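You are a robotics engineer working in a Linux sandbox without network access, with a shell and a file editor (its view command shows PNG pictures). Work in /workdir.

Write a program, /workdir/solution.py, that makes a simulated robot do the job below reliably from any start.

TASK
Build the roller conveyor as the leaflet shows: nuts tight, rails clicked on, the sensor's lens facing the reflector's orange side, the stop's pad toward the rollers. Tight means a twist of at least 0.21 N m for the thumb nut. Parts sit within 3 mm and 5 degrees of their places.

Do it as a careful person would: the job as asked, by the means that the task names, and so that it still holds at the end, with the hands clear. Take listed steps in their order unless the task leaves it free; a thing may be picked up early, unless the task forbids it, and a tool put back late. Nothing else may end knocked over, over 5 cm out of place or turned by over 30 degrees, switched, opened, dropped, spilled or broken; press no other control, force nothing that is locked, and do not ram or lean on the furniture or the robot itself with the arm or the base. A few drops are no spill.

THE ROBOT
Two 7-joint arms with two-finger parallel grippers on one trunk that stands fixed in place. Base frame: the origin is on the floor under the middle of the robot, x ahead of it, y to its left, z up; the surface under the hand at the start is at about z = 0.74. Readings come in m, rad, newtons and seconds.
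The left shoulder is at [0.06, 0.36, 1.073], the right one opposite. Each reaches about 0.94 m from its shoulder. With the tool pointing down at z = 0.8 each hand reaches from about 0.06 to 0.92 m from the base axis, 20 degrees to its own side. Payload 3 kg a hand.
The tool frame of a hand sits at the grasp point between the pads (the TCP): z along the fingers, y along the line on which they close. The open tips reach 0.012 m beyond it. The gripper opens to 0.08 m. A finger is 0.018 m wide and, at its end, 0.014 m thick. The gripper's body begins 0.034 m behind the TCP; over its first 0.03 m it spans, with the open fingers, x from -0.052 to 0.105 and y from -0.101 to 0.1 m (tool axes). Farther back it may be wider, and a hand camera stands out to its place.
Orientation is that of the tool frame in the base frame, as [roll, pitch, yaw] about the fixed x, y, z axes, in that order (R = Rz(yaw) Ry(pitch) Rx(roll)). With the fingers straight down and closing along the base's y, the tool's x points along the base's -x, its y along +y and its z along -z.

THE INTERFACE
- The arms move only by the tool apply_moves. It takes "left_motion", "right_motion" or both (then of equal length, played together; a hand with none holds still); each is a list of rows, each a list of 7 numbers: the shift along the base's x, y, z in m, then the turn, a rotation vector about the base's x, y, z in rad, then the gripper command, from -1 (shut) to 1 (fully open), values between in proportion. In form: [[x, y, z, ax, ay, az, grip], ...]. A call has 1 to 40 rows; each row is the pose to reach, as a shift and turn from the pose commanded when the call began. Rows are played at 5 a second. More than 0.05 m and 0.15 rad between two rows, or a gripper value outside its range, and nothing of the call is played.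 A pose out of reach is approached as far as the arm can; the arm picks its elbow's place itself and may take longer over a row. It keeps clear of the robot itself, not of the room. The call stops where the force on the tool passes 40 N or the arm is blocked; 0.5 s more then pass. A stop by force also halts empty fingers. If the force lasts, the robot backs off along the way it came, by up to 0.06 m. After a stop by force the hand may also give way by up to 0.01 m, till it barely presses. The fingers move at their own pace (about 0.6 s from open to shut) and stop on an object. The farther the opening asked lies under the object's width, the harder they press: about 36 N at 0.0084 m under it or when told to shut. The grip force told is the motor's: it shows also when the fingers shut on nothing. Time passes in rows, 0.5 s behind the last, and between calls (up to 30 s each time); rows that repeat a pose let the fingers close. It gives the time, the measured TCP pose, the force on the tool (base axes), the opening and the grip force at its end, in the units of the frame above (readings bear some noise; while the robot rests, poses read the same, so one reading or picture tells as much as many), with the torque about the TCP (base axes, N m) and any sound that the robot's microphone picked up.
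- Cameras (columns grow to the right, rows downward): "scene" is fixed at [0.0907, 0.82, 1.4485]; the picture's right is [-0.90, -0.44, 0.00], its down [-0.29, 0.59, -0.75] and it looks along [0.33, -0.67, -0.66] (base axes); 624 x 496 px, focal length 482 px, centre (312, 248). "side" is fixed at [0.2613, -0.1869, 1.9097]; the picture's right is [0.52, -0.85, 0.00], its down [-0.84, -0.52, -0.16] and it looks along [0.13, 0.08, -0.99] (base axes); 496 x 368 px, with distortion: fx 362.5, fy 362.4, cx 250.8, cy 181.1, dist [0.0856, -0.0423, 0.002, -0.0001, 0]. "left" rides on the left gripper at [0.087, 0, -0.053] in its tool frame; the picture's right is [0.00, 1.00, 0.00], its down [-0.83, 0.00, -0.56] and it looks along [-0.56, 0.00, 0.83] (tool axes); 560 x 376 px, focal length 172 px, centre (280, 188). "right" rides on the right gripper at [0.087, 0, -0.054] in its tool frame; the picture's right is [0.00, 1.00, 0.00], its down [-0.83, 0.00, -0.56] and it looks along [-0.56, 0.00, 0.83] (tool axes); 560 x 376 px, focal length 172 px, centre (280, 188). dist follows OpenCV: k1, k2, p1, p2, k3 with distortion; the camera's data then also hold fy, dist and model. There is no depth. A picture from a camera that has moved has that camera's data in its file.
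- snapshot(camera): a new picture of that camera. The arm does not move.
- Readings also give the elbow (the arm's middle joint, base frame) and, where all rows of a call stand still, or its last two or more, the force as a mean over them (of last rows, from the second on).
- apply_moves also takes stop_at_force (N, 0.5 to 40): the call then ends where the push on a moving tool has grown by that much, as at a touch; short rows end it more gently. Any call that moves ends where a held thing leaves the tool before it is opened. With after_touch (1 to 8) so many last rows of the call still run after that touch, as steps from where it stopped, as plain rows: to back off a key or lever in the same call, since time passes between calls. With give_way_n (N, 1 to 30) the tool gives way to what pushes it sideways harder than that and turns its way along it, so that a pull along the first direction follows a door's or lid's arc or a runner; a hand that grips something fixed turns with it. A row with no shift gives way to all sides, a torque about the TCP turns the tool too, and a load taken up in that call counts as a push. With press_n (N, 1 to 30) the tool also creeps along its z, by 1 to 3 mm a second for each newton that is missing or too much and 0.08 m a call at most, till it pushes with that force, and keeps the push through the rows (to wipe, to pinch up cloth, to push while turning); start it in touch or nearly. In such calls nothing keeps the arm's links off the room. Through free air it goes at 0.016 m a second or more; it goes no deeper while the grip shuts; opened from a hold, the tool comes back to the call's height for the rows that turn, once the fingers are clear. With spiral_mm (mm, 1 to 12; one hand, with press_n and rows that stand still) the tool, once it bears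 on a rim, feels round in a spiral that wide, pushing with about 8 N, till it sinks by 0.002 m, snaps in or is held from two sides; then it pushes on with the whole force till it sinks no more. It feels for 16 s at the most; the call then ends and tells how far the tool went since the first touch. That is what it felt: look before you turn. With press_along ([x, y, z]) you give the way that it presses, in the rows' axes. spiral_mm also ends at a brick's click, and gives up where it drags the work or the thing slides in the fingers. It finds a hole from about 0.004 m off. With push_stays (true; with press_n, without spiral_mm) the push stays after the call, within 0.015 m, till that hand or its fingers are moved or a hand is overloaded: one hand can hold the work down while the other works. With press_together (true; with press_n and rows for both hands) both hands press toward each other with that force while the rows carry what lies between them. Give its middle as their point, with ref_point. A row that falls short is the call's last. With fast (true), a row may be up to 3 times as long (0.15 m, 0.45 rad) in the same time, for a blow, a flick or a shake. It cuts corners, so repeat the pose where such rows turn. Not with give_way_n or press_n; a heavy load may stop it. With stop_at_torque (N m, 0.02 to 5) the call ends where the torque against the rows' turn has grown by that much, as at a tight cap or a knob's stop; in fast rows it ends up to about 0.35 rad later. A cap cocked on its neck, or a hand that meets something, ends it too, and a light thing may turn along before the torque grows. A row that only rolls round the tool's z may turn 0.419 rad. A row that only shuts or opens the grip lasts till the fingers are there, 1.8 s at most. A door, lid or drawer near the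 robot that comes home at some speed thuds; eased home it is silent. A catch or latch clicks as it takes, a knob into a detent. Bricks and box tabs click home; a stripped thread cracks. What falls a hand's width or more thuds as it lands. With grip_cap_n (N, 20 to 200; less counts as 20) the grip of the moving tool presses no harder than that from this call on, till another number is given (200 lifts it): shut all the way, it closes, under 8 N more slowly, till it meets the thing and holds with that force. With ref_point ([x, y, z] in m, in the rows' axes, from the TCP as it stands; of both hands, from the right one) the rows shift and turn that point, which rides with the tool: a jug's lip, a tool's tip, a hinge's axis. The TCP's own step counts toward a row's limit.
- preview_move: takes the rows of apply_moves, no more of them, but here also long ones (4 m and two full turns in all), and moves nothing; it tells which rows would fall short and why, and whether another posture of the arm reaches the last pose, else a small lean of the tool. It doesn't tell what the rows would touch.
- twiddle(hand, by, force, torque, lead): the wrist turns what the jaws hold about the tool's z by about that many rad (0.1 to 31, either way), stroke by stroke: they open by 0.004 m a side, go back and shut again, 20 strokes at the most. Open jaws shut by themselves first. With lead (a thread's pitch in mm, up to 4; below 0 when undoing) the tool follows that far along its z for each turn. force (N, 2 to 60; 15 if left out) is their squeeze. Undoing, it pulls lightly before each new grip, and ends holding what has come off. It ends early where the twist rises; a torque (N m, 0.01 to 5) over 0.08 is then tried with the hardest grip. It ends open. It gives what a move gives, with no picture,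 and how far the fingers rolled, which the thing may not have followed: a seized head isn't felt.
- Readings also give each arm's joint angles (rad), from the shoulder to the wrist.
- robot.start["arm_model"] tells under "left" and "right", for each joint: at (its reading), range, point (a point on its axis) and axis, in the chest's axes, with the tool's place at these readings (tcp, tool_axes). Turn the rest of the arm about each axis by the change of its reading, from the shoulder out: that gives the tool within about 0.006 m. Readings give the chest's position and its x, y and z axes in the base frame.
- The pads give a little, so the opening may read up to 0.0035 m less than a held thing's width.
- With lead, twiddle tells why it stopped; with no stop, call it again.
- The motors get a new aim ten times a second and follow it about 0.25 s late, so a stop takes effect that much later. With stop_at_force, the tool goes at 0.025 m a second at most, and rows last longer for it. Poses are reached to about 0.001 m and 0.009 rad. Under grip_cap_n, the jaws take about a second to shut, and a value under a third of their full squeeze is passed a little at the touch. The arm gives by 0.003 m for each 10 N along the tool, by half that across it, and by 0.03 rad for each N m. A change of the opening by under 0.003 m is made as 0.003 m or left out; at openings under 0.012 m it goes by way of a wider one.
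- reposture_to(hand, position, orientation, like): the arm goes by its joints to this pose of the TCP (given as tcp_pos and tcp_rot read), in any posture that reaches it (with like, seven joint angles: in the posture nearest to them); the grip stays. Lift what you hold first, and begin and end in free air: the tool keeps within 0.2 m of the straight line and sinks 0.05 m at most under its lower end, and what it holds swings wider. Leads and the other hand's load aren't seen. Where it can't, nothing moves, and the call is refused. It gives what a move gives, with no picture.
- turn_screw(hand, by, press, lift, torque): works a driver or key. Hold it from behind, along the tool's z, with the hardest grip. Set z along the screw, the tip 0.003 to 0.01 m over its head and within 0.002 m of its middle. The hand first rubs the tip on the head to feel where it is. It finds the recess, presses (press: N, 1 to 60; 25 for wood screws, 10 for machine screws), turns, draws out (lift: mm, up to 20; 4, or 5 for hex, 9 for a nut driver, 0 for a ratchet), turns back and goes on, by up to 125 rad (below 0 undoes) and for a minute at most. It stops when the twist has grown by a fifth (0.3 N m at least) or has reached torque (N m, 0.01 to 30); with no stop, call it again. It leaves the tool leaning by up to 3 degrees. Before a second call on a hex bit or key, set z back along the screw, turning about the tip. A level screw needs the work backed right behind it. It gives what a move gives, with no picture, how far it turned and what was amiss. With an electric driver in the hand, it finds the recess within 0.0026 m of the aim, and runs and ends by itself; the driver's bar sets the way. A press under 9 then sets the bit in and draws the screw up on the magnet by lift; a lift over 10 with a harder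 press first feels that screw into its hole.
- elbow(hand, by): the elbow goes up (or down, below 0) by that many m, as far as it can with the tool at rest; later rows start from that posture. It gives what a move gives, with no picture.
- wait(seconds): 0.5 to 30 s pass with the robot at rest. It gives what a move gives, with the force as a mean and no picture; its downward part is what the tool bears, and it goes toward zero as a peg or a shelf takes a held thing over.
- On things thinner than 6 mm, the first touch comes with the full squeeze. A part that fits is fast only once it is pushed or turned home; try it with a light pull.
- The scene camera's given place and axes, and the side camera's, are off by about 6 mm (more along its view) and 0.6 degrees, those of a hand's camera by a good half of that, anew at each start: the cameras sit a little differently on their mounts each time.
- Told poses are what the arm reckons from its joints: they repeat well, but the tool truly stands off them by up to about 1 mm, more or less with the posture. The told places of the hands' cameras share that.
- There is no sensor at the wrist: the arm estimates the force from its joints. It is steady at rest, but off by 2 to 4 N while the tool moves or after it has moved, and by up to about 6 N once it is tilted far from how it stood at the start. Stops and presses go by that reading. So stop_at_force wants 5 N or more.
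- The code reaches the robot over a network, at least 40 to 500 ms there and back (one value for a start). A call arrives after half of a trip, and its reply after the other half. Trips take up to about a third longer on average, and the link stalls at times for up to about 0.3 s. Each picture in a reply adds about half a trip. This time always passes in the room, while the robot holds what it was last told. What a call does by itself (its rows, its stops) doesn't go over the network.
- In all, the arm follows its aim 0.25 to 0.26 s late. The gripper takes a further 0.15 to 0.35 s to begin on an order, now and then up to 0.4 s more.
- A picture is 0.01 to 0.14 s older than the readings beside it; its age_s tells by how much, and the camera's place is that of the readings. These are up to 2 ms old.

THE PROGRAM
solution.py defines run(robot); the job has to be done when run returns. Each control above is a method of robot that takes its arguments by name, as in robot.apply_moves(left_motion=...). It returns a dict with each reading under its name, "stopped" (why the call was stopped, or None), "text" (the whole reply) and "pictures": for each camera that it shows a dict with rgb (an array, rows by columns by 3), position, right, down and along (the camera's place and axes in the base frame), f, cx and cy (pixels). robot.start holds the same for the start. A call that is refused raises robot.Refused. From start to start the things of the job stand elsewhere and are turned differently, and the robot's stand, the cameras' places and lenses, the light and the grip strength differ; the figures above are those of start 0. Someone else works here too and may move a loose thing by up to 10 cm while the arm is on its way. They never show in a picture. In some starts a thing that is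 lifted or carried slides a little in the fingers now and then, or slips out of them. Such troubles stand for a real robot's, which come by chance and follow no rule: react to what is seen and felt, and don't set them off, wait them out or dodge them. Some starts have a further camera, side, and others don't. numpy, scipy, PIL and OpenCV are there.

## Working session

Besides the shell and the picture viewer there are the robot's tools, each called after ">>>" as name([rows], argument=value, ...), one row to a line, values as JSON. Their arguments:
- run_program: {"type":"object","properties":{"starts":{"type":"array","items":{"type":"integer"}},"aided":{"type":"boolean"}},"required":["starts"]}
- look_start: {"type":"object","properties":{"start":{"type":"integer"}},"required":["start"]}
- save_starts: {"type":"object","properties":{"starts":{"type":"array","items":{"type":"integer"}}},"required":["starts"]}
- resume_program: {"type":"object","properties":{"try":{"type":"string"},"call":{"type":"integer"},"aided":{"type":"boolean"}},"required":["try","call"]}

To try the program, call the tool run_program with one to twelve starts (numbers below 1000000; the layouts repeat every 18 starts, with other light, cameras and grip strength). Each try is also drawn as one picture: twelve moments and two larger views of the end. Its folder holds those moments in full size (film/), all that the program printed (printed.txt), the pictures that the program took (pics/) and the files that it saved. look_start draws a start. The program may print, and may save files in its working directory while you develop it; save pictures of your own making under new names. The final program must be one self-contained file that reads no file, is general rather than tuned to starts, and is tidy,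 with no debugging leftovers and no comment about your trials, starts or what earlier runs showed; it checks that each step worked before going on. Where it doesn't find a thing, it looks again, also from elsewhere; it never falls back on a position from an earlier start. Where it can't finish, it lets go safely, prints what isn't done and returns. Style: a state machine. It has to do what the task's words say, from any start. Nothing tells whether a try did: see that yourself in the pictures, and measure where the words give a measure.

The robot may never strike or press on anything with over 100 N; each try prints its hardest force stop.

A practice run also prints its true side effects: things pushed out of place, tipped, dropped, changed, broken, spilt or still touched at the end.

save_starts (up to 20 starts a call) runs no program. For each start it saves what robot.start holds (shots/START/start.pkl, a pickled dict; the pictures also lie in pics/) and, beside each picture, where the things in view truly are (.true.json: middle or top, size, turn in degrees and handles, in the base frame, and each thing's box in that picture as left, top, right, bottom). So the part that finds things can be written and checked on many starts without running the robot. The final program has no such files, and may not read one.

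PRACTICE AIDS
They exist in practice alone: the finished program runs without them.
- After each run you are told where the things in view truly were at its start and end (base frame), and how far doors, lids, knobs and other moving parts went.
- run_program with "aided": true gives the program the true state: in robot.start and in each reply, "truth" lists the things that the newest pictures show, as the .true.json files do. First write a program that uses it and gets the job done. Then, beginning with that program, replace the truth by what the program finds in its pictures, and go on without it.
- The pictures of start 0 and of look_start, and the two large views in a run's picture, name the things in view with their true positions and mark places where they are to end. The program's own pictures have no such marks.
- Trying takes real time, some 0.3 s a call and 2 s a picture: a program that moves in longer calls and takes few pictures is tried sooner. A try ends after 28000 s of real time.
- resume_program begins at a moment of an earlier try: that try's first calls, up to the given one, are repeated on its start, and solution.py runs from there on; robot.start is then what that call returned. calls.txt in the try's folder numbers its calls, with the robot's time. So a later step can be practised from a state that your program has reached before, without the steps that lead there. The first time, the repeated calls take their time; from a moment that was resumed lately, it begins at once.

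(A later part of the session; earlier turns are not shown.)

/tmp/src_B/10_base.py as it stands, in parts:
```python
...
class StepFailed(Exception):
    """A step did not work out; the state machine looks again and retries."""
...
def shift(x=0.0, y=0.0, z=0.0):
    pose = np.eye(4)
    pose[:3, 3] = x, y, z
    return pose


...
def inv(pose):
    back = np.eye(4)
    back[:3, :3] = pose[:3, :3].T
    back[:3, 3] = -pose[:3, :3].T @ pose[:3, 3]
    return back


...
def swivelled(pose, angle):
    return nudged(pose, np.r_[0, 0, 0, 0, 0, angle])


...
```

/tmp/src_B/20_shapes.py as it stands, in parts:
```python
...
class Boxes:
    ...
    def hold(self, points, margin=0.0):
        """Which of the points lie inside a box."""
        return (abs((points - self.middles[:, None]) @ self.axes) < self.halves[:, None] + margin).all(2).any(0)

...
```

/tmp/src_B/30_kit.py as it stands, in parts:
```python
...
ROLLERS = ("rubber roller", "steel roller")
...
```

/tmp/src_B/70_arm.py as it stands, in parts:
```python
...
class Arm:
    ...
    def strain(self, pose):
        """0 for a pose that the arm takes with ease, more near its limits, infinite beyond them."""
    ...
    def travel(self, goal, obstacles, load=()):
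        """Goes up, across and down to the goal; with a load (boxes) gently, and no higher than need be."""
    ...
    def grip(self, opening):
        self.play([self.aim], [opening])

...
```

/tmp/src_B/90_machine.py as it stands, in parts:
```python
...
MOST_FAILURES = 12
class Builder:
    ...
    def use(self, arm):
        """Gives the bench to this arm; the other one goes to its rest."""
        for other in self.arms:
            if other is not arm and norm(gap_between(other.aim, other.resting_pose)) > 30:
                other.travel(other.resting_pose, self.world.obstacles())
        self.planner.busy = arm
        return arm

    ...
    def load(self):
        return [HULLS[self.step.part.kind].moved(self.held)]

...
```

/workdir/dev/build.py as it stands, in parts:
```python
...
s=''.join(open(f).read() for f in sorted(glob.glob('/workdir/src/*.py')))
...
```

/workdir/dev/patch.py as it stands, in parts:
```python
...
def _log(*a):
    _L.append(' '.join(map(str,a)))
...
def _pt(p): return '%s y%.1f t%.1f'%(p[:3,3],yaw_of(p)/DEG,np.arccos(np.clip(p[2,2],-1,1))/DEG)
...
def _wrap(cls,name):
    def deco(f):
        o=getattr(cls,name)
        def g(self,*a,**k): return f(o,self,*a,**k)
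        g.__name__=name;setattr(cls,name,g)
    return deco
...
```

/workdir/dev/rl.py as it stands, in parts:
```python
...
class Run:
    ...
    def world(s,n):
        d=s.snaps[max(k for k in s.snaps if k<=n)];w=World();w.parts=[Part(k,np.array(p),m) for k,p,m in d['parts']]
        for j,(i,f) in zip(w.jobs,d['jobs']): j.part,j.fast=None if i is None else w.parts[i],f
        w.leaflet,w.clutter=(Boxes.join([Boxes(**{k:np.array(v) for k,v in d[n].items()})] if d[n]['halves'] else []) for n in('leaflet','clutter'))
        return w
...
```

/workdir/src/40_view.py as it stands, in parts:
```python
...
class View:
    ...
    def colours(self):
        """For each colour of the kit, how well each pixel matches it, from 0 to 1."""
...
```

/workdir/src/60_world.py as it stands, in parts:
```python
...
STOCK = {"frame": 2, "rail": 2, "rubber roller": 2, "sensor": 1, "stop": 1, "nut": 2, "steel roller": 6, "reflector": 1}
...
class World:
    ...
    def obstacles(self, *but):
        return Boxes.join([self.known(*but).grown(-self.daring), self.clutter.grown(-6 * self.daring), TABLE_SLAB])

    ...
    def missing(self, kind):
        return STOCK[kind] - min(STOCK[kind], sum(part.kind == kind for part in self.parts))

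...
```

```bash
cd /workdir; sed -n 85,124p src/40_view.py; cat src/70_arm.py
```

```text
            "black": ramp(light, -0.35, -0.6) * ramp(tint, 0.36, 0.2),
            "dark": ramp(light, -0.3, -0.6),
            "white": white,
            "plain": white * ramp(specks, 0.07, 0.025),
            "table": ramp(np.hypot(red - 0.22, blue + 0.26), 0.2, 0.1),
            "gleam": ramp(tint, 0.36, 0.22) * ramp(light, -0.9, -0.6),
            "metal": ramp(tint, 0.7, 0.5) * ramp(light, -0.9, -0.5),
        }

    def slopes(self):
        """The picture's slopes to the right and downward, in brightness and in two stressed tints."""
        mix = np.float32([[1 / 3, 1 / 3, 1 / 3], [1.5, -1.5, 0], [0.75, 0.75, -1.5]])
        image = cv2.GaussianBlur(cv2.transform(self.rgb / self.white, mix), (0, 0), 0.6)
        return [cv2.Sobel(image, cv2.CV_32F, 1 - k, k) / 8 for k in (0, 1)]

    def grain(self):
        """For each pixel of bare metal, a vector: how streaked it is there, and twice the streaks' direction."""
        right, down = (slope[..., 0] for slope in self.slopes)
        grain = cv2.GaussianBlur(np.dstack([down ** 2 - right ** 2, -2 * right * down]), (0, 0), 3)
        energy, metal = (cv2.GaussianBlur(layer, (0, 0), 3) for layer in (right ** 2 + down ** 2, self.colours["gleam"]))
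        return grain * (np.sqrt(metal) / (energy + 0.001))[..., None]

    def sharpness(self, pixels, across):
        """How clearly the picture changes at these pixels in the given direction alone."""
        right, down = (sample(slope, pixels) for slope in self.slopes)
        x, y = across[..., :1], across[..., 1:]
        return np.maximum(norm(right * x + down * y) - 1.3 * norm(right * y - down * x), 0)


def ramp(values, none, full):
    return np.clip((values - none) / (full - none), 0, 1)


def sample(image, pixels):
    """The image's values at these pixels; zero outside it."""
    maps = np.clip(pixels, -9, 9999).astype(np.float32).reshape(len(pixels), -1, 2) if len(pixels) else None
    shape = pixels.shape[:-1] + image.shape[2:]
    return np.zeros(shape) if maps is None else cv2.remap(image, maps, None, cv2.INTER_LINEAR).reshape(shape)


# ---------------------------------------------------------------- the arms

UPPER_ARM, FOREARM, FOREARM_KINK = 326.6, 392.8, 0.21
WRIST_BACK, WRIST_END, WRIST_ASIDE = 207.0, 290.0, 88.0
SPAN_LIMITS, SPAN_EASY = (220.0, 713.0), (250.0, 690.0)
TWIST_LIMIT, TWIST_EASY = 2.7, 2.3
BEND_LIMIT, BEND_EASY = -0.6, -0.15
SHOULDER_TURN, ELBOW_SWING = 1.9, 140.0
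TRAVEL_GAP, WARY_LIFT, WARY_TOUCH = 15.0, 25.0, 16
WRIST = Block(58, 58, 58).boxes
HEADROOM = Block(*zip(*TABLE_TOP), (0, 74)).boxes
COLUMN = Block(85, 95, (-340, 80)).boxes


class Arm:
    """One arm with its hand and camera. All poses are those of the tool, in the bench frame."""

    def __init__(self, robot, readings, sounds, hand):
        self.robot, self.readings, self.sounds, self.hand = robot, readings, sounds, hand
        self.side = 1 if hand == "left" else -1
        self.bench, self.mount = shift(z=SURFACE - TABLE), np.eye(4)
        self.told_shoulder = 1000 * np.add(readings["chest position"], readings["arm_model"][hand]["point"][0])
        self.told_aim, self.opening, self.knocks = self.told_pose, FULL_OPENING, 0

    @property
    def told_pose(self):
        pose = shift(*np.multiply(self.readings[self.hand + "_tcp_pos"], 1000))
        pose[:3, :3] = Rotation.from_euler("xyz", self.readings[self.hand + "_tcp_rot"]).as_matrix()
        return pose

    @property
    def pose(self):
        return inv(self.bench) @ self.told_pose

    @property
    def aim(self):
        return inv(self.bench) @ self.told_aim

    @property
    def shoulder(self):
        return (self.told_shoulder - self.bench[:3, 3]) @ self.bench[:3, :3]

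    @property
    def width(self):
        return 1000 * self.readings[self.hand + "_grip_width"]

    @property
    def resting_pose(self):
        return tool_pose(self.shoulder + (290, 140 * self.side, -25))

    @property
    def wound_up(self):
        """Whether the shoulder has turned so far, or the elbow hangs so far aside, that a joint may reach its end."""
        elbow = 1000 * np.array(self.readings[self.hand + "_elbow"]) - self.told_shoulder
        aside = elbow @ unit(np.cross(self.wrist(self.pose) - self.shoulder, EZ))
        return abs(aside) > ELBOW_SWING or abs(self.readings[self.hand + "_joint angles"][0]) > SHOULDER_TURN

    def wrist(self, pose):
        behind = pose[:3, 3] - WRIST_BACK * pose[:3, 2]
        inward = self.shoulder - behind
        return behind + WRIST_ASIDE * unit(inward - inward @ pose[:3, 2] * pose[:3, 2])

    def span(self, pose):
        return norm(self.wrist(pose) - self.shoulder)

    def middle_yaw(self, pose):
        """The yaw at which the last joint would stand in the middle of its range."""
        out = pose[:3, 3] - WRIST_BACK * pose[:3, 2] - self.shoulder
        return np.arctan2(out[1], out[0]) - self.side * np.pi / 4

    def twist(self, pose):
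        return wrap(yaw_of(pose @ DOWN) - self.middle_yaw(pose))

    def bend(self, pose):
        """How far the hand is bent down from the line of the forearm; to bend far up, the wrist would have to flip."""
        behind = pose[:3, 3] - WRIST_BACK * pose[:3, 2] - self.shoulder
        out = math.hypot(behind[0], behind[1])
        lean = math.atan2(behind[:2] @ pose[:2, 2], -pose[2, 2] * out)
        out, up = out - WRIST_ASIDE * math.cos(lean), behind[2] - WRIST_ASIDE * math.sin(lean)
        cosine = (FOREARM ** 2 + out ** 2 + up ** 2 - UPPER_ARM ** 2) / (2 * FOREARM * math.hypot(out, up))
        return math.atan2(out, -up) - math.acos(min(cosine, 1)) - FOREARM_KINK - lean

    def strain(self, pose):
        """0 for a pose that the arm takes with ease, more near its limits, infinite beyond them."""
        span, twist, bend = self.span(pose), abs(self.twist(pose)), self.bend(pose)
        across = (self.shoulder[1] - pose[1, 3]) * self.side - 0.5 * (pose[0, 3] - self.shoulder[0])
        before_trunk = pose[0, 3] - WRIST_END * pose[0, 2] - self.shoulder[0]
        jointed = SPAN_LIMITS[0] < span < SPAN_LIMITS[1] and twist < TWIST_LIMIT and bend > BEND_LIMIT
        if not jointed or across > 400 or before_trunk < 58:
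            return np.inf
        return (max(0, SPAN_EASY[0] - span, span - SPAN_EASY[1]) / 20 + max(0, twist - TWIST_EASY) * 2
                + max(0, BEND_EASY - bend) * 7 + max(0, across - 250) / 150 + max(0, 90 - before_trunk) / 15)

    def boxes(self, pose):
        return Boxes.join([HAND.moved(pose), WRIST.moved(shift(*self.wrist(pose)))])

    def within_reach(self, pose):
        for _ in range(40):
            span = self.span(pose)
            excess = span - np.clip(span, SPAN_LIMITS[0] + 5, SPAN_LIMITS[1])
            if abs(excess) < 0.5:
                break
            pose = shift(*-excess * unit((self.wrist(pose) - self.shoulder) * (1, 1, 0))) @ pose
        return pose

    def line(self, start, goal, step=44.0, swing=0.125):
        """Poses on the straight way to the goal; the hand turns the way round that its last joint allows."""
        def coordinates(pose):
            yaw = self.middle_yaw(pose) + self.twist(pose)
            return np.r_[pose[:3, 3], turn_of(pose @ DOWN @ turn(-yaw * EZ))[:2], yaw]
        first, last = coordinates(start), coordinates(goal)
        count = int(np.ceil(max(1, norm((last - first)[:3]) / step, norm((last - first)[3:]) / swing)))
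        return [shift(*at[:3]) @ turn((at[3], at[4], 0)) @ turn(at[5] * EZ) @ DOWN
                for at in np.linspace(first, last, count + 1)[1:]]

    def row(self, pose, opening):
        gap = gap_between(self.told_aim, self.bench @ pose)
        return [float(value) for value in (*gap[:3] / 1000, *gap[3:], 2 * opening / FULL_OPENING - 1)]

    def call(self, control, **arguments):
        try:
            reply = getattr(self.robot, control)(**arguments)
        except self.robot.Refused as refusal:
            raise StepFailed(f"{control} was refused: {refusal}") from refusal
        self.readings.update(reply)
        self.sounds.add(str(reply.get("heard")))
        return reply

    def reaches(self, poses):
        """Whether the robot says that the arm can go through these poses in turn."""
        way = [pose for start, goal in zip([self.aim] + poses, poses) for pose in self.line(start, goal, 250, 1.0)]
        rows = np.array([self.row(self.within_reach(pose), self.opening) for pose in way[:40]])
        for before, after in zip(rows[:, 3:6], rows[1:, 3:6]):
            after -= 2 * np.pi * unit(after) * (norm(after - before) > np.pi)
        return "fall short" not in self.call("preview_move", **{self.hand + "_motion": rows.tolist()})["text"]

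    def play(self, poses, openings=None, **options):
        """Goes through the poses; returns why the robot stopped short, or None."""
        steps = list(zip(poses, openings or itertools.repeat(self.opening)))
        while steps:
            rows = list(itertools.takewhile(lambda row: norm(row[3:6]) < 2.9, itertools.starmap(self.row, steps[:40])))
            stopped = self.call("apply_moves", **{self.hand + "_motion": rows}, **options)["stopped"]
            (pose, self.opening), steps = steps[len(rows) - 1], steps[len(rows):]
            self.told_aim = self.told_pose if stopped else self.bench @ pose
            if stopped:
                return stopped
        return None

    def follow(self, poses):
        """Goes through poses in free air and makes sure that the tool arrives; after a knock it feels its way."""
        options = {"stop_at_force": WARY_TOUCH} if self.knocks else {}
        for _ in range(3):
            if stopped := self.play(poses + poses[-1:], **options):
                self.knocks += "force" in stopped
                raise StepFailed(f"the {self.hand} arm was stopped: {stopped}")
            miss = gap_between(self.told_aim, self.told_pose)
            arrived = norm(miss[:3]) < 2 and norm(miss[3:]) < 0.02
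            self.told_aim = nudged(self.told_aim, miss * (0.3 if arrived else 1))
            if arrived:
                return
            poses = self.line(self.aim, poses[-1], 20)
        raise StepFailed(f"the {self.hand} arm falls short")

    def go(self, goal, step=30.0):
        self.follow(self.line(self.aim, goal, step))

    def feel(self, goal, force, step=4.0):
        """Goes slowly toward the goal until something resists; returns how much of the way is left."""
        way = unit(place_of(goal) - place_of(self.aim))
        stopped = self.play(self.line(self.aim, goal, step), stop_at_force=force)
        left = (place_of(goal) - place_of(self.pose)) @ way
        if stopped:
            self.told_aim = self.bench @ shift(*-left * way) @ goal
        return left

    def bear_down(self, poses, **options):
        """Goes through the poses while it presses down lightly."""
        self.play(poses, press_n=10, press_along=[0, 0, -1], **options)
        self.told_aim = shift(*place_of(self.told_pose) - place_of(self.told_aim)) @ self.told_aim

    def at_height(self, pose, height):
        return self.within_reach(raised(pose, height - pose[2, 3]))

    def lift_needed(self, pose, tips, obstacles):
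        """How far above this pose the hand keeps clear of the obstacles."""
        lift = 0.0
        while pose[2, 3] + lift < 420:
            over = self.at_height(pose, pose[2, 3] + lift)
            lack = TRAVEL_GAP - Boxes.join([self.boxes(over), tips.moved(over)]).clearance(obstacles, TRAVEL_GAP)
            if lack <= 0:
                return lift
            lift += max(lack, 5)
        raise StepFailed("there is no free way")

    def travel(self, goal, obstacles, load=()):
        """Goes up, across and down to the goal; with a load (boxes) gently, and no higher than need be."""
        far = not load and norm((place_of(goal) - place_of(self.aim))[:2]) > 120
        obstacles = Boxes.join([obstacles, COLUMN.moved(shift(*self.shoulder))] + [HEADROOM] * bool(far))
        tips = Boxes.join([*(fingers(round(width)) for width in np.linspace(self.width, self.opening, 3)), *load])
        step = 24.0 if load else 44.0
        way = [self.aim] + self.line(self.aim, goal, step)
        lifts = ndimage.maximum_filter1d([self.lift_needed(pose, tips, obstacles) for pose in way], 3)
        lifts += WARY_LIFT * min(self.knocks, 3)
        heights = lifts + [pose[2, 3] for pose in way]
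        heights = np.minimum(np.maximum.accumulate(heights), np.maximum.accumulate(heights[::-1])[::-1])
        way = list(map(self.at_height, way, heights))
        across = [pose for ends in zip(way, way[1:]) for pose in self.line(*ends, step + 2, 0.135)]
        rise = self.line(self.aim, way[0], step / 2) + way[:1] if lifts[0] else []
        fall = way[-1:] + self.line(way[-1], goal, step / 1.5) if lifts[-1] else []
        self.follow(rise + across + fall)

    def unwind(self, obstacles):
        """Goes toward its rest as far as it can, and from there by its joints into its first posture."""
        with contextlib.suppress(StepFailed):
            self.play(self.line(self.aim, self.at_height(self.aim, self.resting_pose[2, 3])))
            self.travel(self.resting_pose, obstacles)
        rest = self.bench @ self.resting_pose
        self.call("reposture_to", hand=self.hand, position=(place_of(rest) / 1000).tolist(),
                  orientation=Rotation.from_matrix(rest[:3, :3]).as_euler("xyz").tolist(),
                  like=list(self.readings["arm_model"][self.hand]["at"]))
        self.told_aim = rest

    def grip(self, opening):
        self.play([self.aim], [opening])

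    def view_of(self, picture):
        return View(picture, self.told_pose, self.width, self.bench, self.mount)

    def look(self):
        return self.view_of(self.call("snapshot", camera=self.hand)["pictures"][self.hand])

    def look_from(self, eye, yaw, pitch, obstacles):
        """Takes a picture from as near this place of the camera as reach and obstacles allow."""
        avoided = Boxes.join([obstacles, HEADROOM])
        for _ in range(30):
            pose = tool_pose(eye, yaw * DEG, pitch * DEG) @ shift(*-CAMERA_PLACE)
            excess = np.sign(self.span(pose) - np.clip(self.span(pose), *SPAN_EASY))
            hindered = Boxes.join([self.boxes(pose), fingers(FULL_OPENING).moved(pose)]).clearance(avoided, 30) < 22
            overwound = np.sign(self.twist(pose)) * (abs(self.twist(pose)) > TWIST_EASY)
            if not (excess or hindered or overwound):
                break
            eye = eye - 8 * excess * unit((eye - self.shoulder) * (1, 1, 0)) + hindered * np.array([-10, 0, 10])
            yaw, pitch = yaw - 10 * overwound, pitch - 4 * excess * np.cos(yaw * DEG)
        self.opening = FULL_OPENING
        self.travel(pose, obstacles)
        return self.look()
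```

```bash
cd /workdir; python3 - <<'E'
p='src/40_view.py';s=open(p).read()
old='''        grain = cv2.GaussianBlur(np.dstack([down ** 2 - right ** 2, -2 * right * down]), (0, 0), 3)
        energy, metal = (cv2.GaussianBlur(layer, (0, 0), 3) for layer in (right ** 2 + down ** 2, self.colours["gleam"]))
'''
new='''        layers = np.dstack([down ** 2 - right ** 2, -2 * right * down]), right ** 2 + down ** 2, self.colours["gleam"]
        grain, energy, metal = (cv2.GaussianBlur(layer, (0, 0), 3) for layer in layers)
'''
assert old in s;open(p,'w').write(s.replace(old,new))
E
cat > dev/gym2.py <<'E'

# ---- gym: lets rollers fall over the walls to exercise the recovery
_G={'dropped':collections.Counter(),'rng':np.random.default_rng()}
@_wrap(Builder,'take_stock')
def _(o,self):
    r=o(self);js=[j for j in self.world.jobs if j.kind in ('frame','nut',*ROLLERS)]
    self.world.jobs=js[:-2]
    return r
@_wrap(Builder,'screw')
def _(o,self): self.job.fast=True;return self.choose
@_wrap(Builder,'carry')
def _(o,self):
    j=self.step.job;g=_G['rng']
    if j and j.kind in ROLLERS and _G['dropped'][j]<1 and not self.step.hold.rough:
        _G['dropped'][j]+=1;arm=self.use(self.step.arm)
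        for _ in range(30):
            goal=shift(g.choice([-1,1])*g.uniform(15,72),g.uniform(-15,15),g.uniform(25,45))@swivelled(self.step.goal,g.uniform(-.7,.7))
            if arm.strain(goal@inv(self.held))<1.5: break
        arm.travel(goal@inv(self.held),self.world.obstacles(),self.load())
        _log('GYM DROP',j.kind,_pt(goal));arm.grip(48);arm.grip(0)
        raise StepFailed('GYM drop')
    return o(self)
@_wrap(Builder,'choose')
def _(o,self):
    w=self.world
    for j in list(w.jobs):
        if j.failures>=(MOST_FAILURES-4 if not w.missing(j.kind) else 4):
            _log('PRINT GYM SKIP',j.name);w.jobs.remove(j);STOCK[j.kind]-=w.missing(j.kind);w.daring=0
    return o(self)
E
python3 dev/build.py --extra dev/gym2.py --limit 3000; cd dev; timeout 300 python3 t54.py
```

```text
2640 lines
[260, 262, 264, 267, 269, 271, 273, 275, 277, 279, 282, 284, 286, 288, 290, 293, 295, 297, 299, 301, 303, 305, 307, 309, 312, 314, 316, 319, 321, 323, 325, 327, 329, 331, 333, 335, 337, 339, 343, 345]
(260, 262, 264) 4.8s
   0.48 [  63.67 -123.09   44.14] [-0.65 -0.01  0.76] body -1.5
   0.48 [  63.72 -123.1    44.14] [-0.65 -0.01  0.76] body -1.5
   0.48 [  63.64 -123.05   44.13] [-0.65 -0.01  0.76] body -1.6
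   steel 0.14 [67.42 71.14 12.91] [ 0.01  1.   -0.  ]
   steel 0.14 [ 6.5  -7.97 11.4 ] [ 1.   -0.02 -0.05]
Move right True [  65 -124   49] yaw-2 lean21 -> [ -2 -88  54] yaw0 lean28 2.1570246511530704
(267, 269, 271) 3.8s
   0.48 [  63.32 -121.97   45.69] [-0.65 -0.01  0.76] body -1.2
   0.47 [  63.41 -122.24   46.07] [-0.65 -0.01  0.76] body -1.2
   0.47 [  63.39 -121.86   45.66] [-0.65 -0.01  0.76] body -1.2
   steel 0.15 [-93.05  62.43  13.17] [-0.02  1.    0.01]
   steel 0.15 [-93.01  62.88  13.27] [-0.02  1.    0.01]
Move right True [  65 -122   50] yaw-2 lean22 -> [ -2 -88  54] yaw0 lean28 2.1899156676765563
[273, 275, 277, 279, 282, 284, 286] 3.6s
   0.29 [  78.01 -156.8    11.94] [0.32 0.94 0.09] body -1.3
   0.29 [  77.7  -156.66   12.31] [0.33 0.94 0.08] body -0.8
   0.29 [  77.8  -156.43   12.41] [0.32 0.94 0.09] body -0.8
   steel 0.25 [-44.66  36.69  63.  ] [ 0.    1.   -0.01]
   steel 0.25 [-44.66  36.7   62.99] [ 0.    1.   -0.01]
Move right True [  75 -171   21] yaw71 lean11 -> [-14 -88  60] yaw0 lean0 2.926119349712285
(327, 329, 331) 3.8s
   0.51 [  63.26 -122.22   44.39] [-0.65 -0.02  0.76] body -2.1
   0.51 [  63.49 -122.13   43.95] [-0.64 -0.03  0.76] body -2.1
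   0.51 [  63.28 -122.27   44.43] [-0.65 -0.02  0.76] body -2.0
   steel 0.18 [ 26.1  -69.97  54.36] [-0.11 -0.53  0.84]
   steel 0.17 [ 27.68 -71.43  52.07] [-0.07 -0.57  0.82]
Move right True [  65 -123   49] yaw-2 lean22 -> [ -2 -88  54] yaw0 lean28 2.184053795382322
```

>>> run_program(starts=[3,7,9,10,13,14], aided=true)

```text
start 3: the program ran to its end; ended at 1557 s after 708 calls; force stops 0; side effects: none; picture: runs/037_start3/film.png
truly, at the start (base frame, m): side frame middle [0.702, 0.332, 0.766], turned -176.0 degrees; side frame middle [0.702, 0.483, 0.766], turned -154.0 degrees; steel roller middle [0.563, -0.122, 0.758], turned 92.0 degrees; steel roller middle [0.746, 0.026, 0.763], turned -149.0 degrees; steel roller middle [0.675, -0.218, 0.756], turned 133.0 degrees; steel roller middle [0.493, -0.343, 0.75], turned -172.0 degrees; rubber roller middle [0.622, -0.072, 0.763], turned -6.0 degrees; steel roller middle [0.73, 0.115, 0.763], turned 92.0 degrees; rubber roller middle [0.528, -0.464, 0.75], turned -164.0 degrees; steel roller middle [0.858, -0.088, 0.752], turned -110.0 degrees; light sensor middle [0.493, 0.124, 0.782], turned 109.0 degrees; reflector middle [0.48, 0.001, 0.782], turned -71.0 degrees; end stop middle [0.566, 0.224, 0.775], turned 38.0 degrees; thumb nut middle [0.554, 0.126, 0.749], turned -179.0 degrees; guide rail middle [0.66, -0.315, 0.749], turned 0.0 degrees; thumb nut middle [0.492, 0.178, 0.749], turned 30.0 degrees
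truly, at the end (base frame, m): side frame middle [0.772, 0.07, 0.779], turned 90.0 degrees; side frame middle [0.627, 0.07, 0.779], turned -90.0 degrees; steel roller middle [0.7, 0.193, 0.788], turned 90.0 degrees; steel roller middle [0.765, 0.201, 0.774], turned -11.0 degrees; steel roller middle [0.698, 0.132, 0.782], turned 91.0 degrees; steel roller middle [0.699, 0.158, 0.788], turned -90.0 degrees; rubber roller middle [0.716, -0.037, 0.763], turned -27.0 degrees; steel roller middle [0.7, 0.088, 0.788], turned 90.0 degrees; rubber roller middle [0.7, 0.053, 0.788], turned 90.0 degrees; steel roller middle [0.858, -0.088, 0.752], turned -110.0 degrees; light sensor middle [0.493, 0.124, 0.782], turned 109.0 degrees; reflector middle [0.48, 0.001, 0.782], turned -71.0 degrees; end stop middle [0.566, 0.224, 0.775], turned 38.0 degrees; thumb nut middle [0.789, 0.07, 0.771], turned 151.0 degrees; guide rail middle [0.66, -0.315, 0.749], turned 0.0 degrees; thumb nut middle [0.611, 0.07, 0.771], turned -180.0 degrees
calls 708 pics 255 sim 1557.3 real 2874 cpu 750 17 fails #708 The conveyor is built.

start 7: the program ran to its end; ended at 911 s after 453 calls; force stops 0; side effects: none; picture: runs/037_start7/film.png
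truly, at the start (base frame, m): side frame middle [0.495, 0.381, 0.766], turned -171.0 degrees; side frame middle [0.538, 0.579, 0.766], turned -168.0 degrees; steel roller middle [0.516, 0.035, 0.763], turned 92.0 degrees; steel roller middle [0.475, -0.094, 0.75], turned -87.0 degrees; steel roller middle [0.28, -0.255, 0.75], turned 169.0 degrees; steel roller middle [0.664, -0.196, 0.75], turned -1.0 degrees; rubber roller middle [0.505, -0.009, 0.763], turned -85.0 degrees; steel roller middle [0.482, -0.396, 0.75], turned 36.0 degrees; rubber roller middle [0.52, -0.168, 0.76], turned 0.0 degrees; steel roller middle [0.6, 0.171, 0.763], turned -116.0 degrees; light sensor middle [0.314, 0.197, 0.782], turned 41.0 degrees; reflector middle [0.372, -0.071, 0.782], turned -94.0 degrees; end stop middle [0.319, 0.018, 0.781], turned -27.0 degrees; thumb nut middle [0.28, -0.083, 0.749], turned -78.0 degrees; guide rail middle [0.469, -0.273, 0.749], turned 179.0 degrees; thumb nut middle [0.302, 0.305, 0.749], turned -55.0 degrees
truly, at the end (base frame, m): side frame middle [0.428, 0.12, 0.779], turned -90.0 degrees; side frame middle [0.573, 0.12, 0.779], turned 90.0 degrees; steel roller middle [0.5, 0.138, 0.788], turned 90.0 degrees; steel roller middle [0.475, -0.094, 0.75], turned -87.0 degrees; steel roller middle [0.28, -0.255, 0.75], turned 169.0 degrees; steel roller middle [0.501, 0.208, 0.788], turned 90.0 degrees; rubber roller middle [0.501, 0.033, 0.788], turned -90.0 degrees; steel roller middle [0.499, 0.172, 0.788], turned 90.0 degrees; rubber roller middle [0.5, 0.103, 0.788], turned -90.0 degrees; steel roller middle [0.502, 0.243, 0.788], turned -89.0 degrees; light sensor middle [0.441, 0.379, 0.782], turned -90.0 degrees; reflector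 middle [0.372, -0.071, 0.782], turned -94.0 degrees; end stop middle [0.319, 0.018, 0.781], turned -27.0 degrees; thumb nut middle [0.589, 0.12, 0.771], turned -139.0 degrees; guide rail middle [0.469, -0.273, 0.749], turned 179.0 degrees; thumb nut middle [0.411, 0.12, 0.771], turned -176.0 degrees
calls 453 pics 143 sim 911.1 real 1941 cpu 402 8 fails #453 The conveyor is built.

start 9: the program ran to its end; ended at 818 s after 452 calls; force stops 0; side effects: none; picture: runs/037_start9/film.png
truly, at the start (base frame, m): side frame middle [0.571, 0.392, 0.766], turned -180.0 degrees; side frame middle [0.624, 0.498, 0.766], turned -172.0 degrees; steel roller middle [0.42, -0.168, 0.76], turned 0.0 degrees; steel roller middle [0.57, 0.113, 0.763], turned -91.0 degrees; steel roller middle [0.778, 0.105, 0.75], turned 178.0 degrees; steel roller middle [0.551, -0.148, 0.756], turned -96.0 degrees; rubber roller middle [0.474, -0.046, 0.75], turned 2.0 degrees; steel roller middle [0.618, -0.421, 0.75], turned -174.0 degrees; rubber roller middle [0.772, -0.233, 0.75], turned -28.0 degrees; steel roller middle [0.767, -0.065, 0.75], turned -173.0 degrees; light sensor middle [0.471, 0.048, 0.782], turned -159.0 degrees; reflector middle [0.542, -0.088, 0.782], turned -38.0 degrees; end stop middle [0.399, 0.245, 0.775], turned 113.0 degrees; thumb nut middle [0.467, 0.204, 0.749], turned 96.0 degrees; guide rail middle [0.55, -0.27, 0.749], turned 5.0 degrees; thumb nut middle [0.386, -0.013, 0.749], turned 119.0 degrees
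truly, at the end (base frame, m): side frame middle [0.527, 0.12, 0.779], turned -90.0 degrees; side frame middle [0.672, 0.12, 0.779], turned 90.0 degrees; steel roller middle [0.6, 0.172, 0.788], turned 90.0 degrees; steel roller middle [0.6, 0.243, 0.788], turned 90.0 degrees; steel roller middle [0.778, 0.105, 0.75], turned 178.0 degrees; steel roller middle [0.6, 0.138, 0.788], turned 90.0 degrees; rubber roller middle [0.599, 0.102, 0.788], turned -90.0 degrees; steel roller middle [0.601, 0.208, 0.788], turned -90.0 degrees; rubber roller middle [0.599, 0.033, 0.788], turned -90.0 degrees; steel roller middle [0.767, -0.065, 0.75], turned -173.0 degrees; light sensor middle [0.495, 0.38, 0.782], turned -90.0 degrees; reflector middle [0.542, -0.088, 0.782], turned -38.0 degrees; end stop middle [0.399, 0.245, 0.775], turned 113.0 degrees; thumb nut middle [0.511, 0.12, 0.771], turned -42.0 degrees; guide rail middle [0.55, -0.27, 0.749], turned 5.0 degrees; thumb nut middle [0.689, 0.12, 0.771], turned 119.0 degrees
calls 452 pics 143 sim 817.9 real 1799 cpu 347 6 fails #452 The conveyor is built.

start 10: the program ran to its end; ended at 1042 s after 492 calls; force stops 0; side effects: none; picture: runs/037_start10/film.png
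truly, at the start (base frame, m): side frame middle [0.495, 0.446, 0.766], turned 4.0 degrees; side frame middle [0.51, 0.533, 0.766], turned -180.0 degrees; steel roller middle [0.309, 0.168, 0.75], turned -17.0 degrees; steel roller middle [0.447, -0.101, 0.756], turned -115.0 degrees; steel roller middle [0.456, -0.248, 0.75], turned -87.0 degrees; steel roller middle [0.522, 0.059, 0.763], turned 169.0 degrees; rubber roller middle [0.638, -0.001, 0.763], turned -99.0 degrees; steel roller middle [0.61, -0.118, 0.76], turned 0.0 degrees; rubber roller middle [0.584, -0.279, 0.75], turned -100.0 degrees; steel roller middle [0.648, 0.09, 0.763], turned 48.0 degrees; light sensor middle [0.455, -0.036, 0.782], turned -105.0 degrees; reflector middle [0.421, 0.34, 0.782], turned 107.0 degrees; end stop middle [0.416, 0.125, 0.775], turned -26.0 degrees; thumb nut middle [0.531, 0.651, 0.749], turned -83.0 degrees; guide rail middle [0.57, -0.21, 0.749], turned 4.0 degrees; thumb nut middle [0.36, 0.254, 0.749], turned 13.0 degrees
truly, at the end (base frame, m): side frame middle [0.478, 0.17, 0.779], turned -90.0 degrees; side frame middle [0.623, 0.17, 0.779], turned 90.0 degrees; steel roller middle [0.475, 0.262, 0.766], turned -27.0 degrees; steel roller middle [0.549, 0.187, 0.788], turned -90.0 degrees; steel roller middle [0.456, -0.248, 0.75], turned -87.0 degrees; steel roller middle [0.55, 0.292, 0.788], turned -90.0 degrees; rubber roller middle [0.55, 0.152, 0.788], turned -90.0 degrees; steel roller middle [0.55, 0.258, 0.788], turned 90.0 degrees; rubber roller middle [0.551, 0.082, 0.788], turned -90.0 degrees; steel roller middle [0.55, 0.222, 0.788], turned 90.0 degrees; light sensor middle [0.455, -0.036, 0.782], turned -105.0 degrees; reflector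 middle [0.421, 0.34, 0.782], turned 107.0 degrees; end stop middle [0.535, 0.445, 0.775], turned -180.0 degrees; thumb nut middle [0.639, 0.17, 0.771], turned -73.0 degrees; guide rail middle [0.57, -0.21, 0.749], turned 4.0 degrees; thumb nut middle [0.461, 0.17, 0.771], turned 13.0 degrees
calls 492 pics 157 sim 1042.1 real 1932 cpu 382 8 fails #492 The conveyor is built.

start 13: the program ran to its end; ended at 751 s after 400 calls; force stops 0; side effects: none; picture: runs/037_start13/film.png
truly, at the start (base frame, m): side frame middle [0.555, 0.276, 0.766], turned -175.0 degrees; side frame middle [0.445, 0.476, 0.766], turned -166.0 degrees; steel roller middle [0.508, -0.279, 0.756], turned -122.0 degrees; steel roller middle [0.4, -0.268, 0.76], turned 0.0 degrees; steel roller middle [0.505, 0.002, 0.763], turned -175.0 degrees; steel roller middle [0.652, -0.024, 0.75], turned 42.0 degrees; rubber roller middle [0.309, -0.174, 0.75], turned 67.0 degrees; steel roller middle [0.478, -0.138, 0.763], turned 162.0 degrees; rubber roller middle [0.668, -0.128, 0.75], turned 142.0 degrees; steel roller middle [0.682, -0.322, 0.75], turned 159.0 degrees; light sensor middle [0.284, 0.331, 0.782], turned -149.0 degrees; reflector middle [0.271, -0.268, 0.782], turned -29.0 degrees; end stop middle [0.326, -0.029, 0.781], turned 91.0 degrees; thumb nut middle [0.327, 0.09, 0.749], turned -176.0 degrees; guide rail middle [0.534, -0.5, 0.749], turned -177.0 degrees; thumb nut middle [0.308, 0.146, 0.749], turned 22.0 degrees
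truly, at the end (base frame, m): side frame middle [0.428, 0.02, 0.779], turned -90.0 degrees; side frame middle [0.572, 0.02, 0.779], turned 90.0 degrees; steel roller middle [0.5, 0.072, 0.788], turned 90.0 degrees; steel roller middle [0.5, 0.037, 0.788], turned 90.0 degrees; steel roller middle [0.499, 0.142, 0.788], turned -90.0 degrees; steel roller middle [0.646, -0.026, 0.75], turned 30.0 degrees; rubber roller middle [0.5, -0.068, 0.788], turned -90.0 degrees; steel roller middle [0.5, 0.107, 0.788], turned 90.0 degrees; rubber roller middle [0.5, 0.002, 0.788], turned 90.0 degrees; steel roller middle [0.682, -0.322, 0.75], turned 159.0 degrees; light sensor middle [0.284, 0.331, 0.782], turned -149.0 degrees; reflector middle [0.271, -0.268, 0.782], turned -29.0 degrees; end stop middle [0.44, 0.281, 0.775], turned -90.0 degrees; thumb nut middle [0.589, 0.02, 0.771], turned -86.0 degrees; guide rail middle [0.534, -0.5, 0.749], turned -177.0 degrees; thumb nut middle [0.411, 0.02, 0.771], turned 21.0 degrees
calls 400 pics 125 sim 750.5 real 1434 cpu 253 6 fails #400 The conveyor is built.

start 14: the program ran to its end; ended at 1601 s after 723 calls; force stops 0; side effects: none; picture: runs/037_start14/film.png
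truly, at the start (base frame, m): side frame middle [0.73, 0.251, 0.766], turned -167.0 degrees; side frame middle [0.647, 0.406, 0.766], turned -7.0 degrees; steel roller middle [0.621, -0.134, 0.763], turned -109.0 degrees; steel roller middle [0.568, -0.24, 0.75], turned 91.0 degrees; steel roller middle [0.838, -0.082, 0.75], turned 170.0 degrees; steel roller middle [0.724, -0.193, 0.763], turned 87.0 degrees; rubber roller middle [0.517, -0.443, 0.75], turned 91.0 degrees; steel roller middle [0.646, -0.011, 0.763], turned 44.0 degrees; rubber roller middle [0.735, -0.593, 0.75], turned -126.0 degrees; steel roller middle [0.789, -0.388, 0.75], turned -20.0 degrees; light sensor middle [0.417, -0.32, 0.782], turned -105.0 degrees; reflector middle [0.438, -0.229, 0.782], turned -137.0 degrees; end stop middle [0.519, -0.13, 0.775], turned 58.0 degrees; thumb nut middle [0.459, 0.155, 0.749], turned 158.0 degrees; guide rail middle [0.829, -0.385, 0.749], turned -92.0 degrees; thumb nut middle [0.521, 0.112, 0.749], turned 36.0 degrees
truly, at the end (base frame, m): side frame middle [0.723, -0.03, 0.779], turned 90.0 degrees; side frame middle [0.578, -0.03, 0.779], turned -90.0 degrees; steel roller middle [0.65, 0.092, 0.788], turned -90.0 degrees; steel roller middle [0.65, 0.023, 0.788], turned 90.0 degrees; steel roller middle [0.471, 0.096, 0.75], turned -180.0 degrees; steel roller middle [0.65, 0.057, 0.788], turned 90.0 degrees; rubber roller middle [0.649, -0.118, 0.788], turned 90.0 degrees; steel roller middle [0.58, 0.057, 0.766], turned 156.0 degrees; rubber roller middle [0.65, -0.047, 0.788], turned -90.0 degrees; steel roller middle [0.76, 0.023, 0.764], turned 80.0 degrees; light sensor middle [0.417, -0.32, 0.782], turned -105.0 degrees; reflector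 middle [0.438, -0.229, 0.782], turned -137.0 degrees; end stop middle [0.53, 0.29, 0.775], turned 180.0 degrees; thumb nut middle [0.739, -0.03, 0.771], turned -141.0 degrees; guide rail middle [0.829, -0.385, 0.749], turned -92.0 degrees; thumb nut middle [0.561, -0.03, 0.771], turned 37.0 degrees
calls 723 pics 271 sim 1600.5 real 3006 cpu 804 10 fails #723 Not done: steel roller in slot 5
```

```bash
cd /workdir; cat dev/br.sh; for s in 3 7 9 10 13 14; do echo "=== $s"; grep -E "GYM DROP|PRINT" runs/037_start$s/log.txt | grep -v "GYM drop" | cut -c1-110; done
```

```text
# brief log: br.sh run_start [from-pattern]
sed -n "/${2:-.}/,\$p" /workdir/runs/${1%_*}_start${1#*_}/log.txt | grep -E "^==|PRINT|found|missing \{'|STOP|spiral|search_table|preview|Error" | grep -v "force on the tool changed" | sed -E 's/ +/ /g; s/\[ /[/g; s/ F \[[^]]*\]//; s/; the commanded.*heard/ heard/; s/; the commanded.*//; s/([0-9]{2})\.[0-9]?/\1/g; s/^== (#[0-9]+) t[0-9]+ [^|]*\|/\1/' | cut -c1-135
=== 3
PRINT carry: the left arm was stopped: stopped in row 12 (left hand): the held thing left the tool; the comman
GYM DROP rubber roller [-48.2 -27.7  75.3] y-147.3 t0.0
GYM DROP rubber roller [-35.9 -91.9  85.4] y24.8 t0.0
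PRINT choose: no way found for the rubber roller in slot 2
PRINT grasp: the fingers did not close on the rubber roller
PRINT grasp: the fingers did not close on the rubber roller
PRINT approach: the rubber roller is not where it was
PRINT approach: the rubber roller is not where it was
PRINT grasp: the fingers did not close on the rubber roller
PRINT GYM SKIP rubber roller in slot 2
GYM DROP steel roller [ 67.2 130.3  84.9] y166.6 t0.0
GYM DROP steel roller [61.7 98.4 85.5] y167.0 t10.0
GYM DROP steel roller [-31.7  66.8  85.2] y15.7 t10.0
PRINT choose: no way found for the steel roller in slot 6
PRINT approach: the steel roller is not where it was
PRINT approach: the steel roller is not where it was
PRINT GYM SKIP steel roller in slot 6
GYM DROP steel roller [67.2 29.2 82.1] y-155.8 t0.0
PRINT grasp: the fingers did not close on the steel roller
PRINT The conveyor is built.
=== 7
PRINT approach: the steel roller is not where it was
GYM DROP rubber roller [ 48.5 -28.8  93.5] y-166.6 t0.0
GYM DROP rubber roller [ 42.8 -97.8  75.5] y26.0 t0.0
PRINT carry: the right arm was stopped: stopped in row 8 (right hand): the held thing left the tool; the comma
GYM DROP steel roller [-52.2 115.7  79.1] y23.9 t0.0
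GYM DROP steel roller [-54.   77.8  85. ] y155.5 t10.0
GYM DROP steel roller [30.7 64.  84.1] y3.8 t0.0
GYM DROP steel roller [69.3 29.8 84.2] y-28.7 t0.0
PRINT The conveyor is built.
=== 9
GYM DROP rubber roller [53.8 -4.8 79.1] y37.3 t0.0
GYM DROP rubber roller [ 42.4 -78.8  80.4] y159.9 t0.0
GYM DROP steel roller [ 27.  133.9  76.1] y7.6 t0.0
GYM DROP steel roller [-70.7  72.9  76.8] y179.2 t10.0
GYM DROP steel roller [-25.2  59.1  80.6] y-22.8 t10.0
GYM DROP steel roller [-51.6  27.   90.1] y177.5 t0.0
PRINT The conveyor is built.
=== 10
PRINT approach: the rubber roller is not where it was
PRINT carry: the left arm was stopped: stopped in row 16 (left hand): the held thing left the tool; the comman
GYM DROP rubber roller [-50.4  -5.5  79.9] y151.5 t0.0
GYM DROP rubber roller [ 16.4 -78.3  89. ] y176.8 t0.0
GYM DROP steel roller [-69.7 120.6  77.8] y-159.7 t0.0
GYM DROP steel roller [-55.9  92.6  76.8] y-144.9 t10.0
GYM DROP steel roller [29.6 64.8 88.1] y179.4 t10.0
GYM DROP steel roller [64.6 12.4 85.8] y-154.0 t0.0
PRINT The conveyor is built.
=== 13
GYM DROP rubber roller [24.5 -8.1 76.8] y-3.3 t0.0
GYM DROP rubber roller [ 46.3 -85.9  89.7] y146.8 t0.0
PRINT carry: the left arm was stopped: stopped in row 7 (left hand): the held thing left the tool; the command
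GYM DROP steel roller [-49.2  85.2  82.8] y157.6 t10.0
GYM DROP steel roller [26.9 41.9 83.2] y161.6 t10.0
GYM DROP steel roller [-64.4  28.9  91.5] y3.0 t0.0
PRINT The conveyor is built.
=== 14
PRINT carry: the right arm was stopped: stopped in row 4 (right hand): the held thing left the tool; the comma
GYM DROP rubber roller [-38.2 -25.8  82.2] y-177.5 t0.0
PRINT set_down: the right arm falls short
GYM DROP rubber roller [-52.3 -80.3  86.6] y12.0 t0.0
PRINT carry: the right arm was stopped: stopped in row 13 (right hand): the held thing left the tool; the comm
GYM DROP steel roller [-62.  112.   87.8] y-143.0 t0.0
GYM DROP steel roller [71.9 77.  91.6] y-174.0 t10.0
PRINT approach: the steel roller is not where it was
GYM DROP steel roller [-59.3  44.   90.4] y15.6 t0.0
GYM DROP steel roller [-51.3  17.5  81.7] y-5.0 t0.0
PRINT Not done: steel roller in slot 5
```

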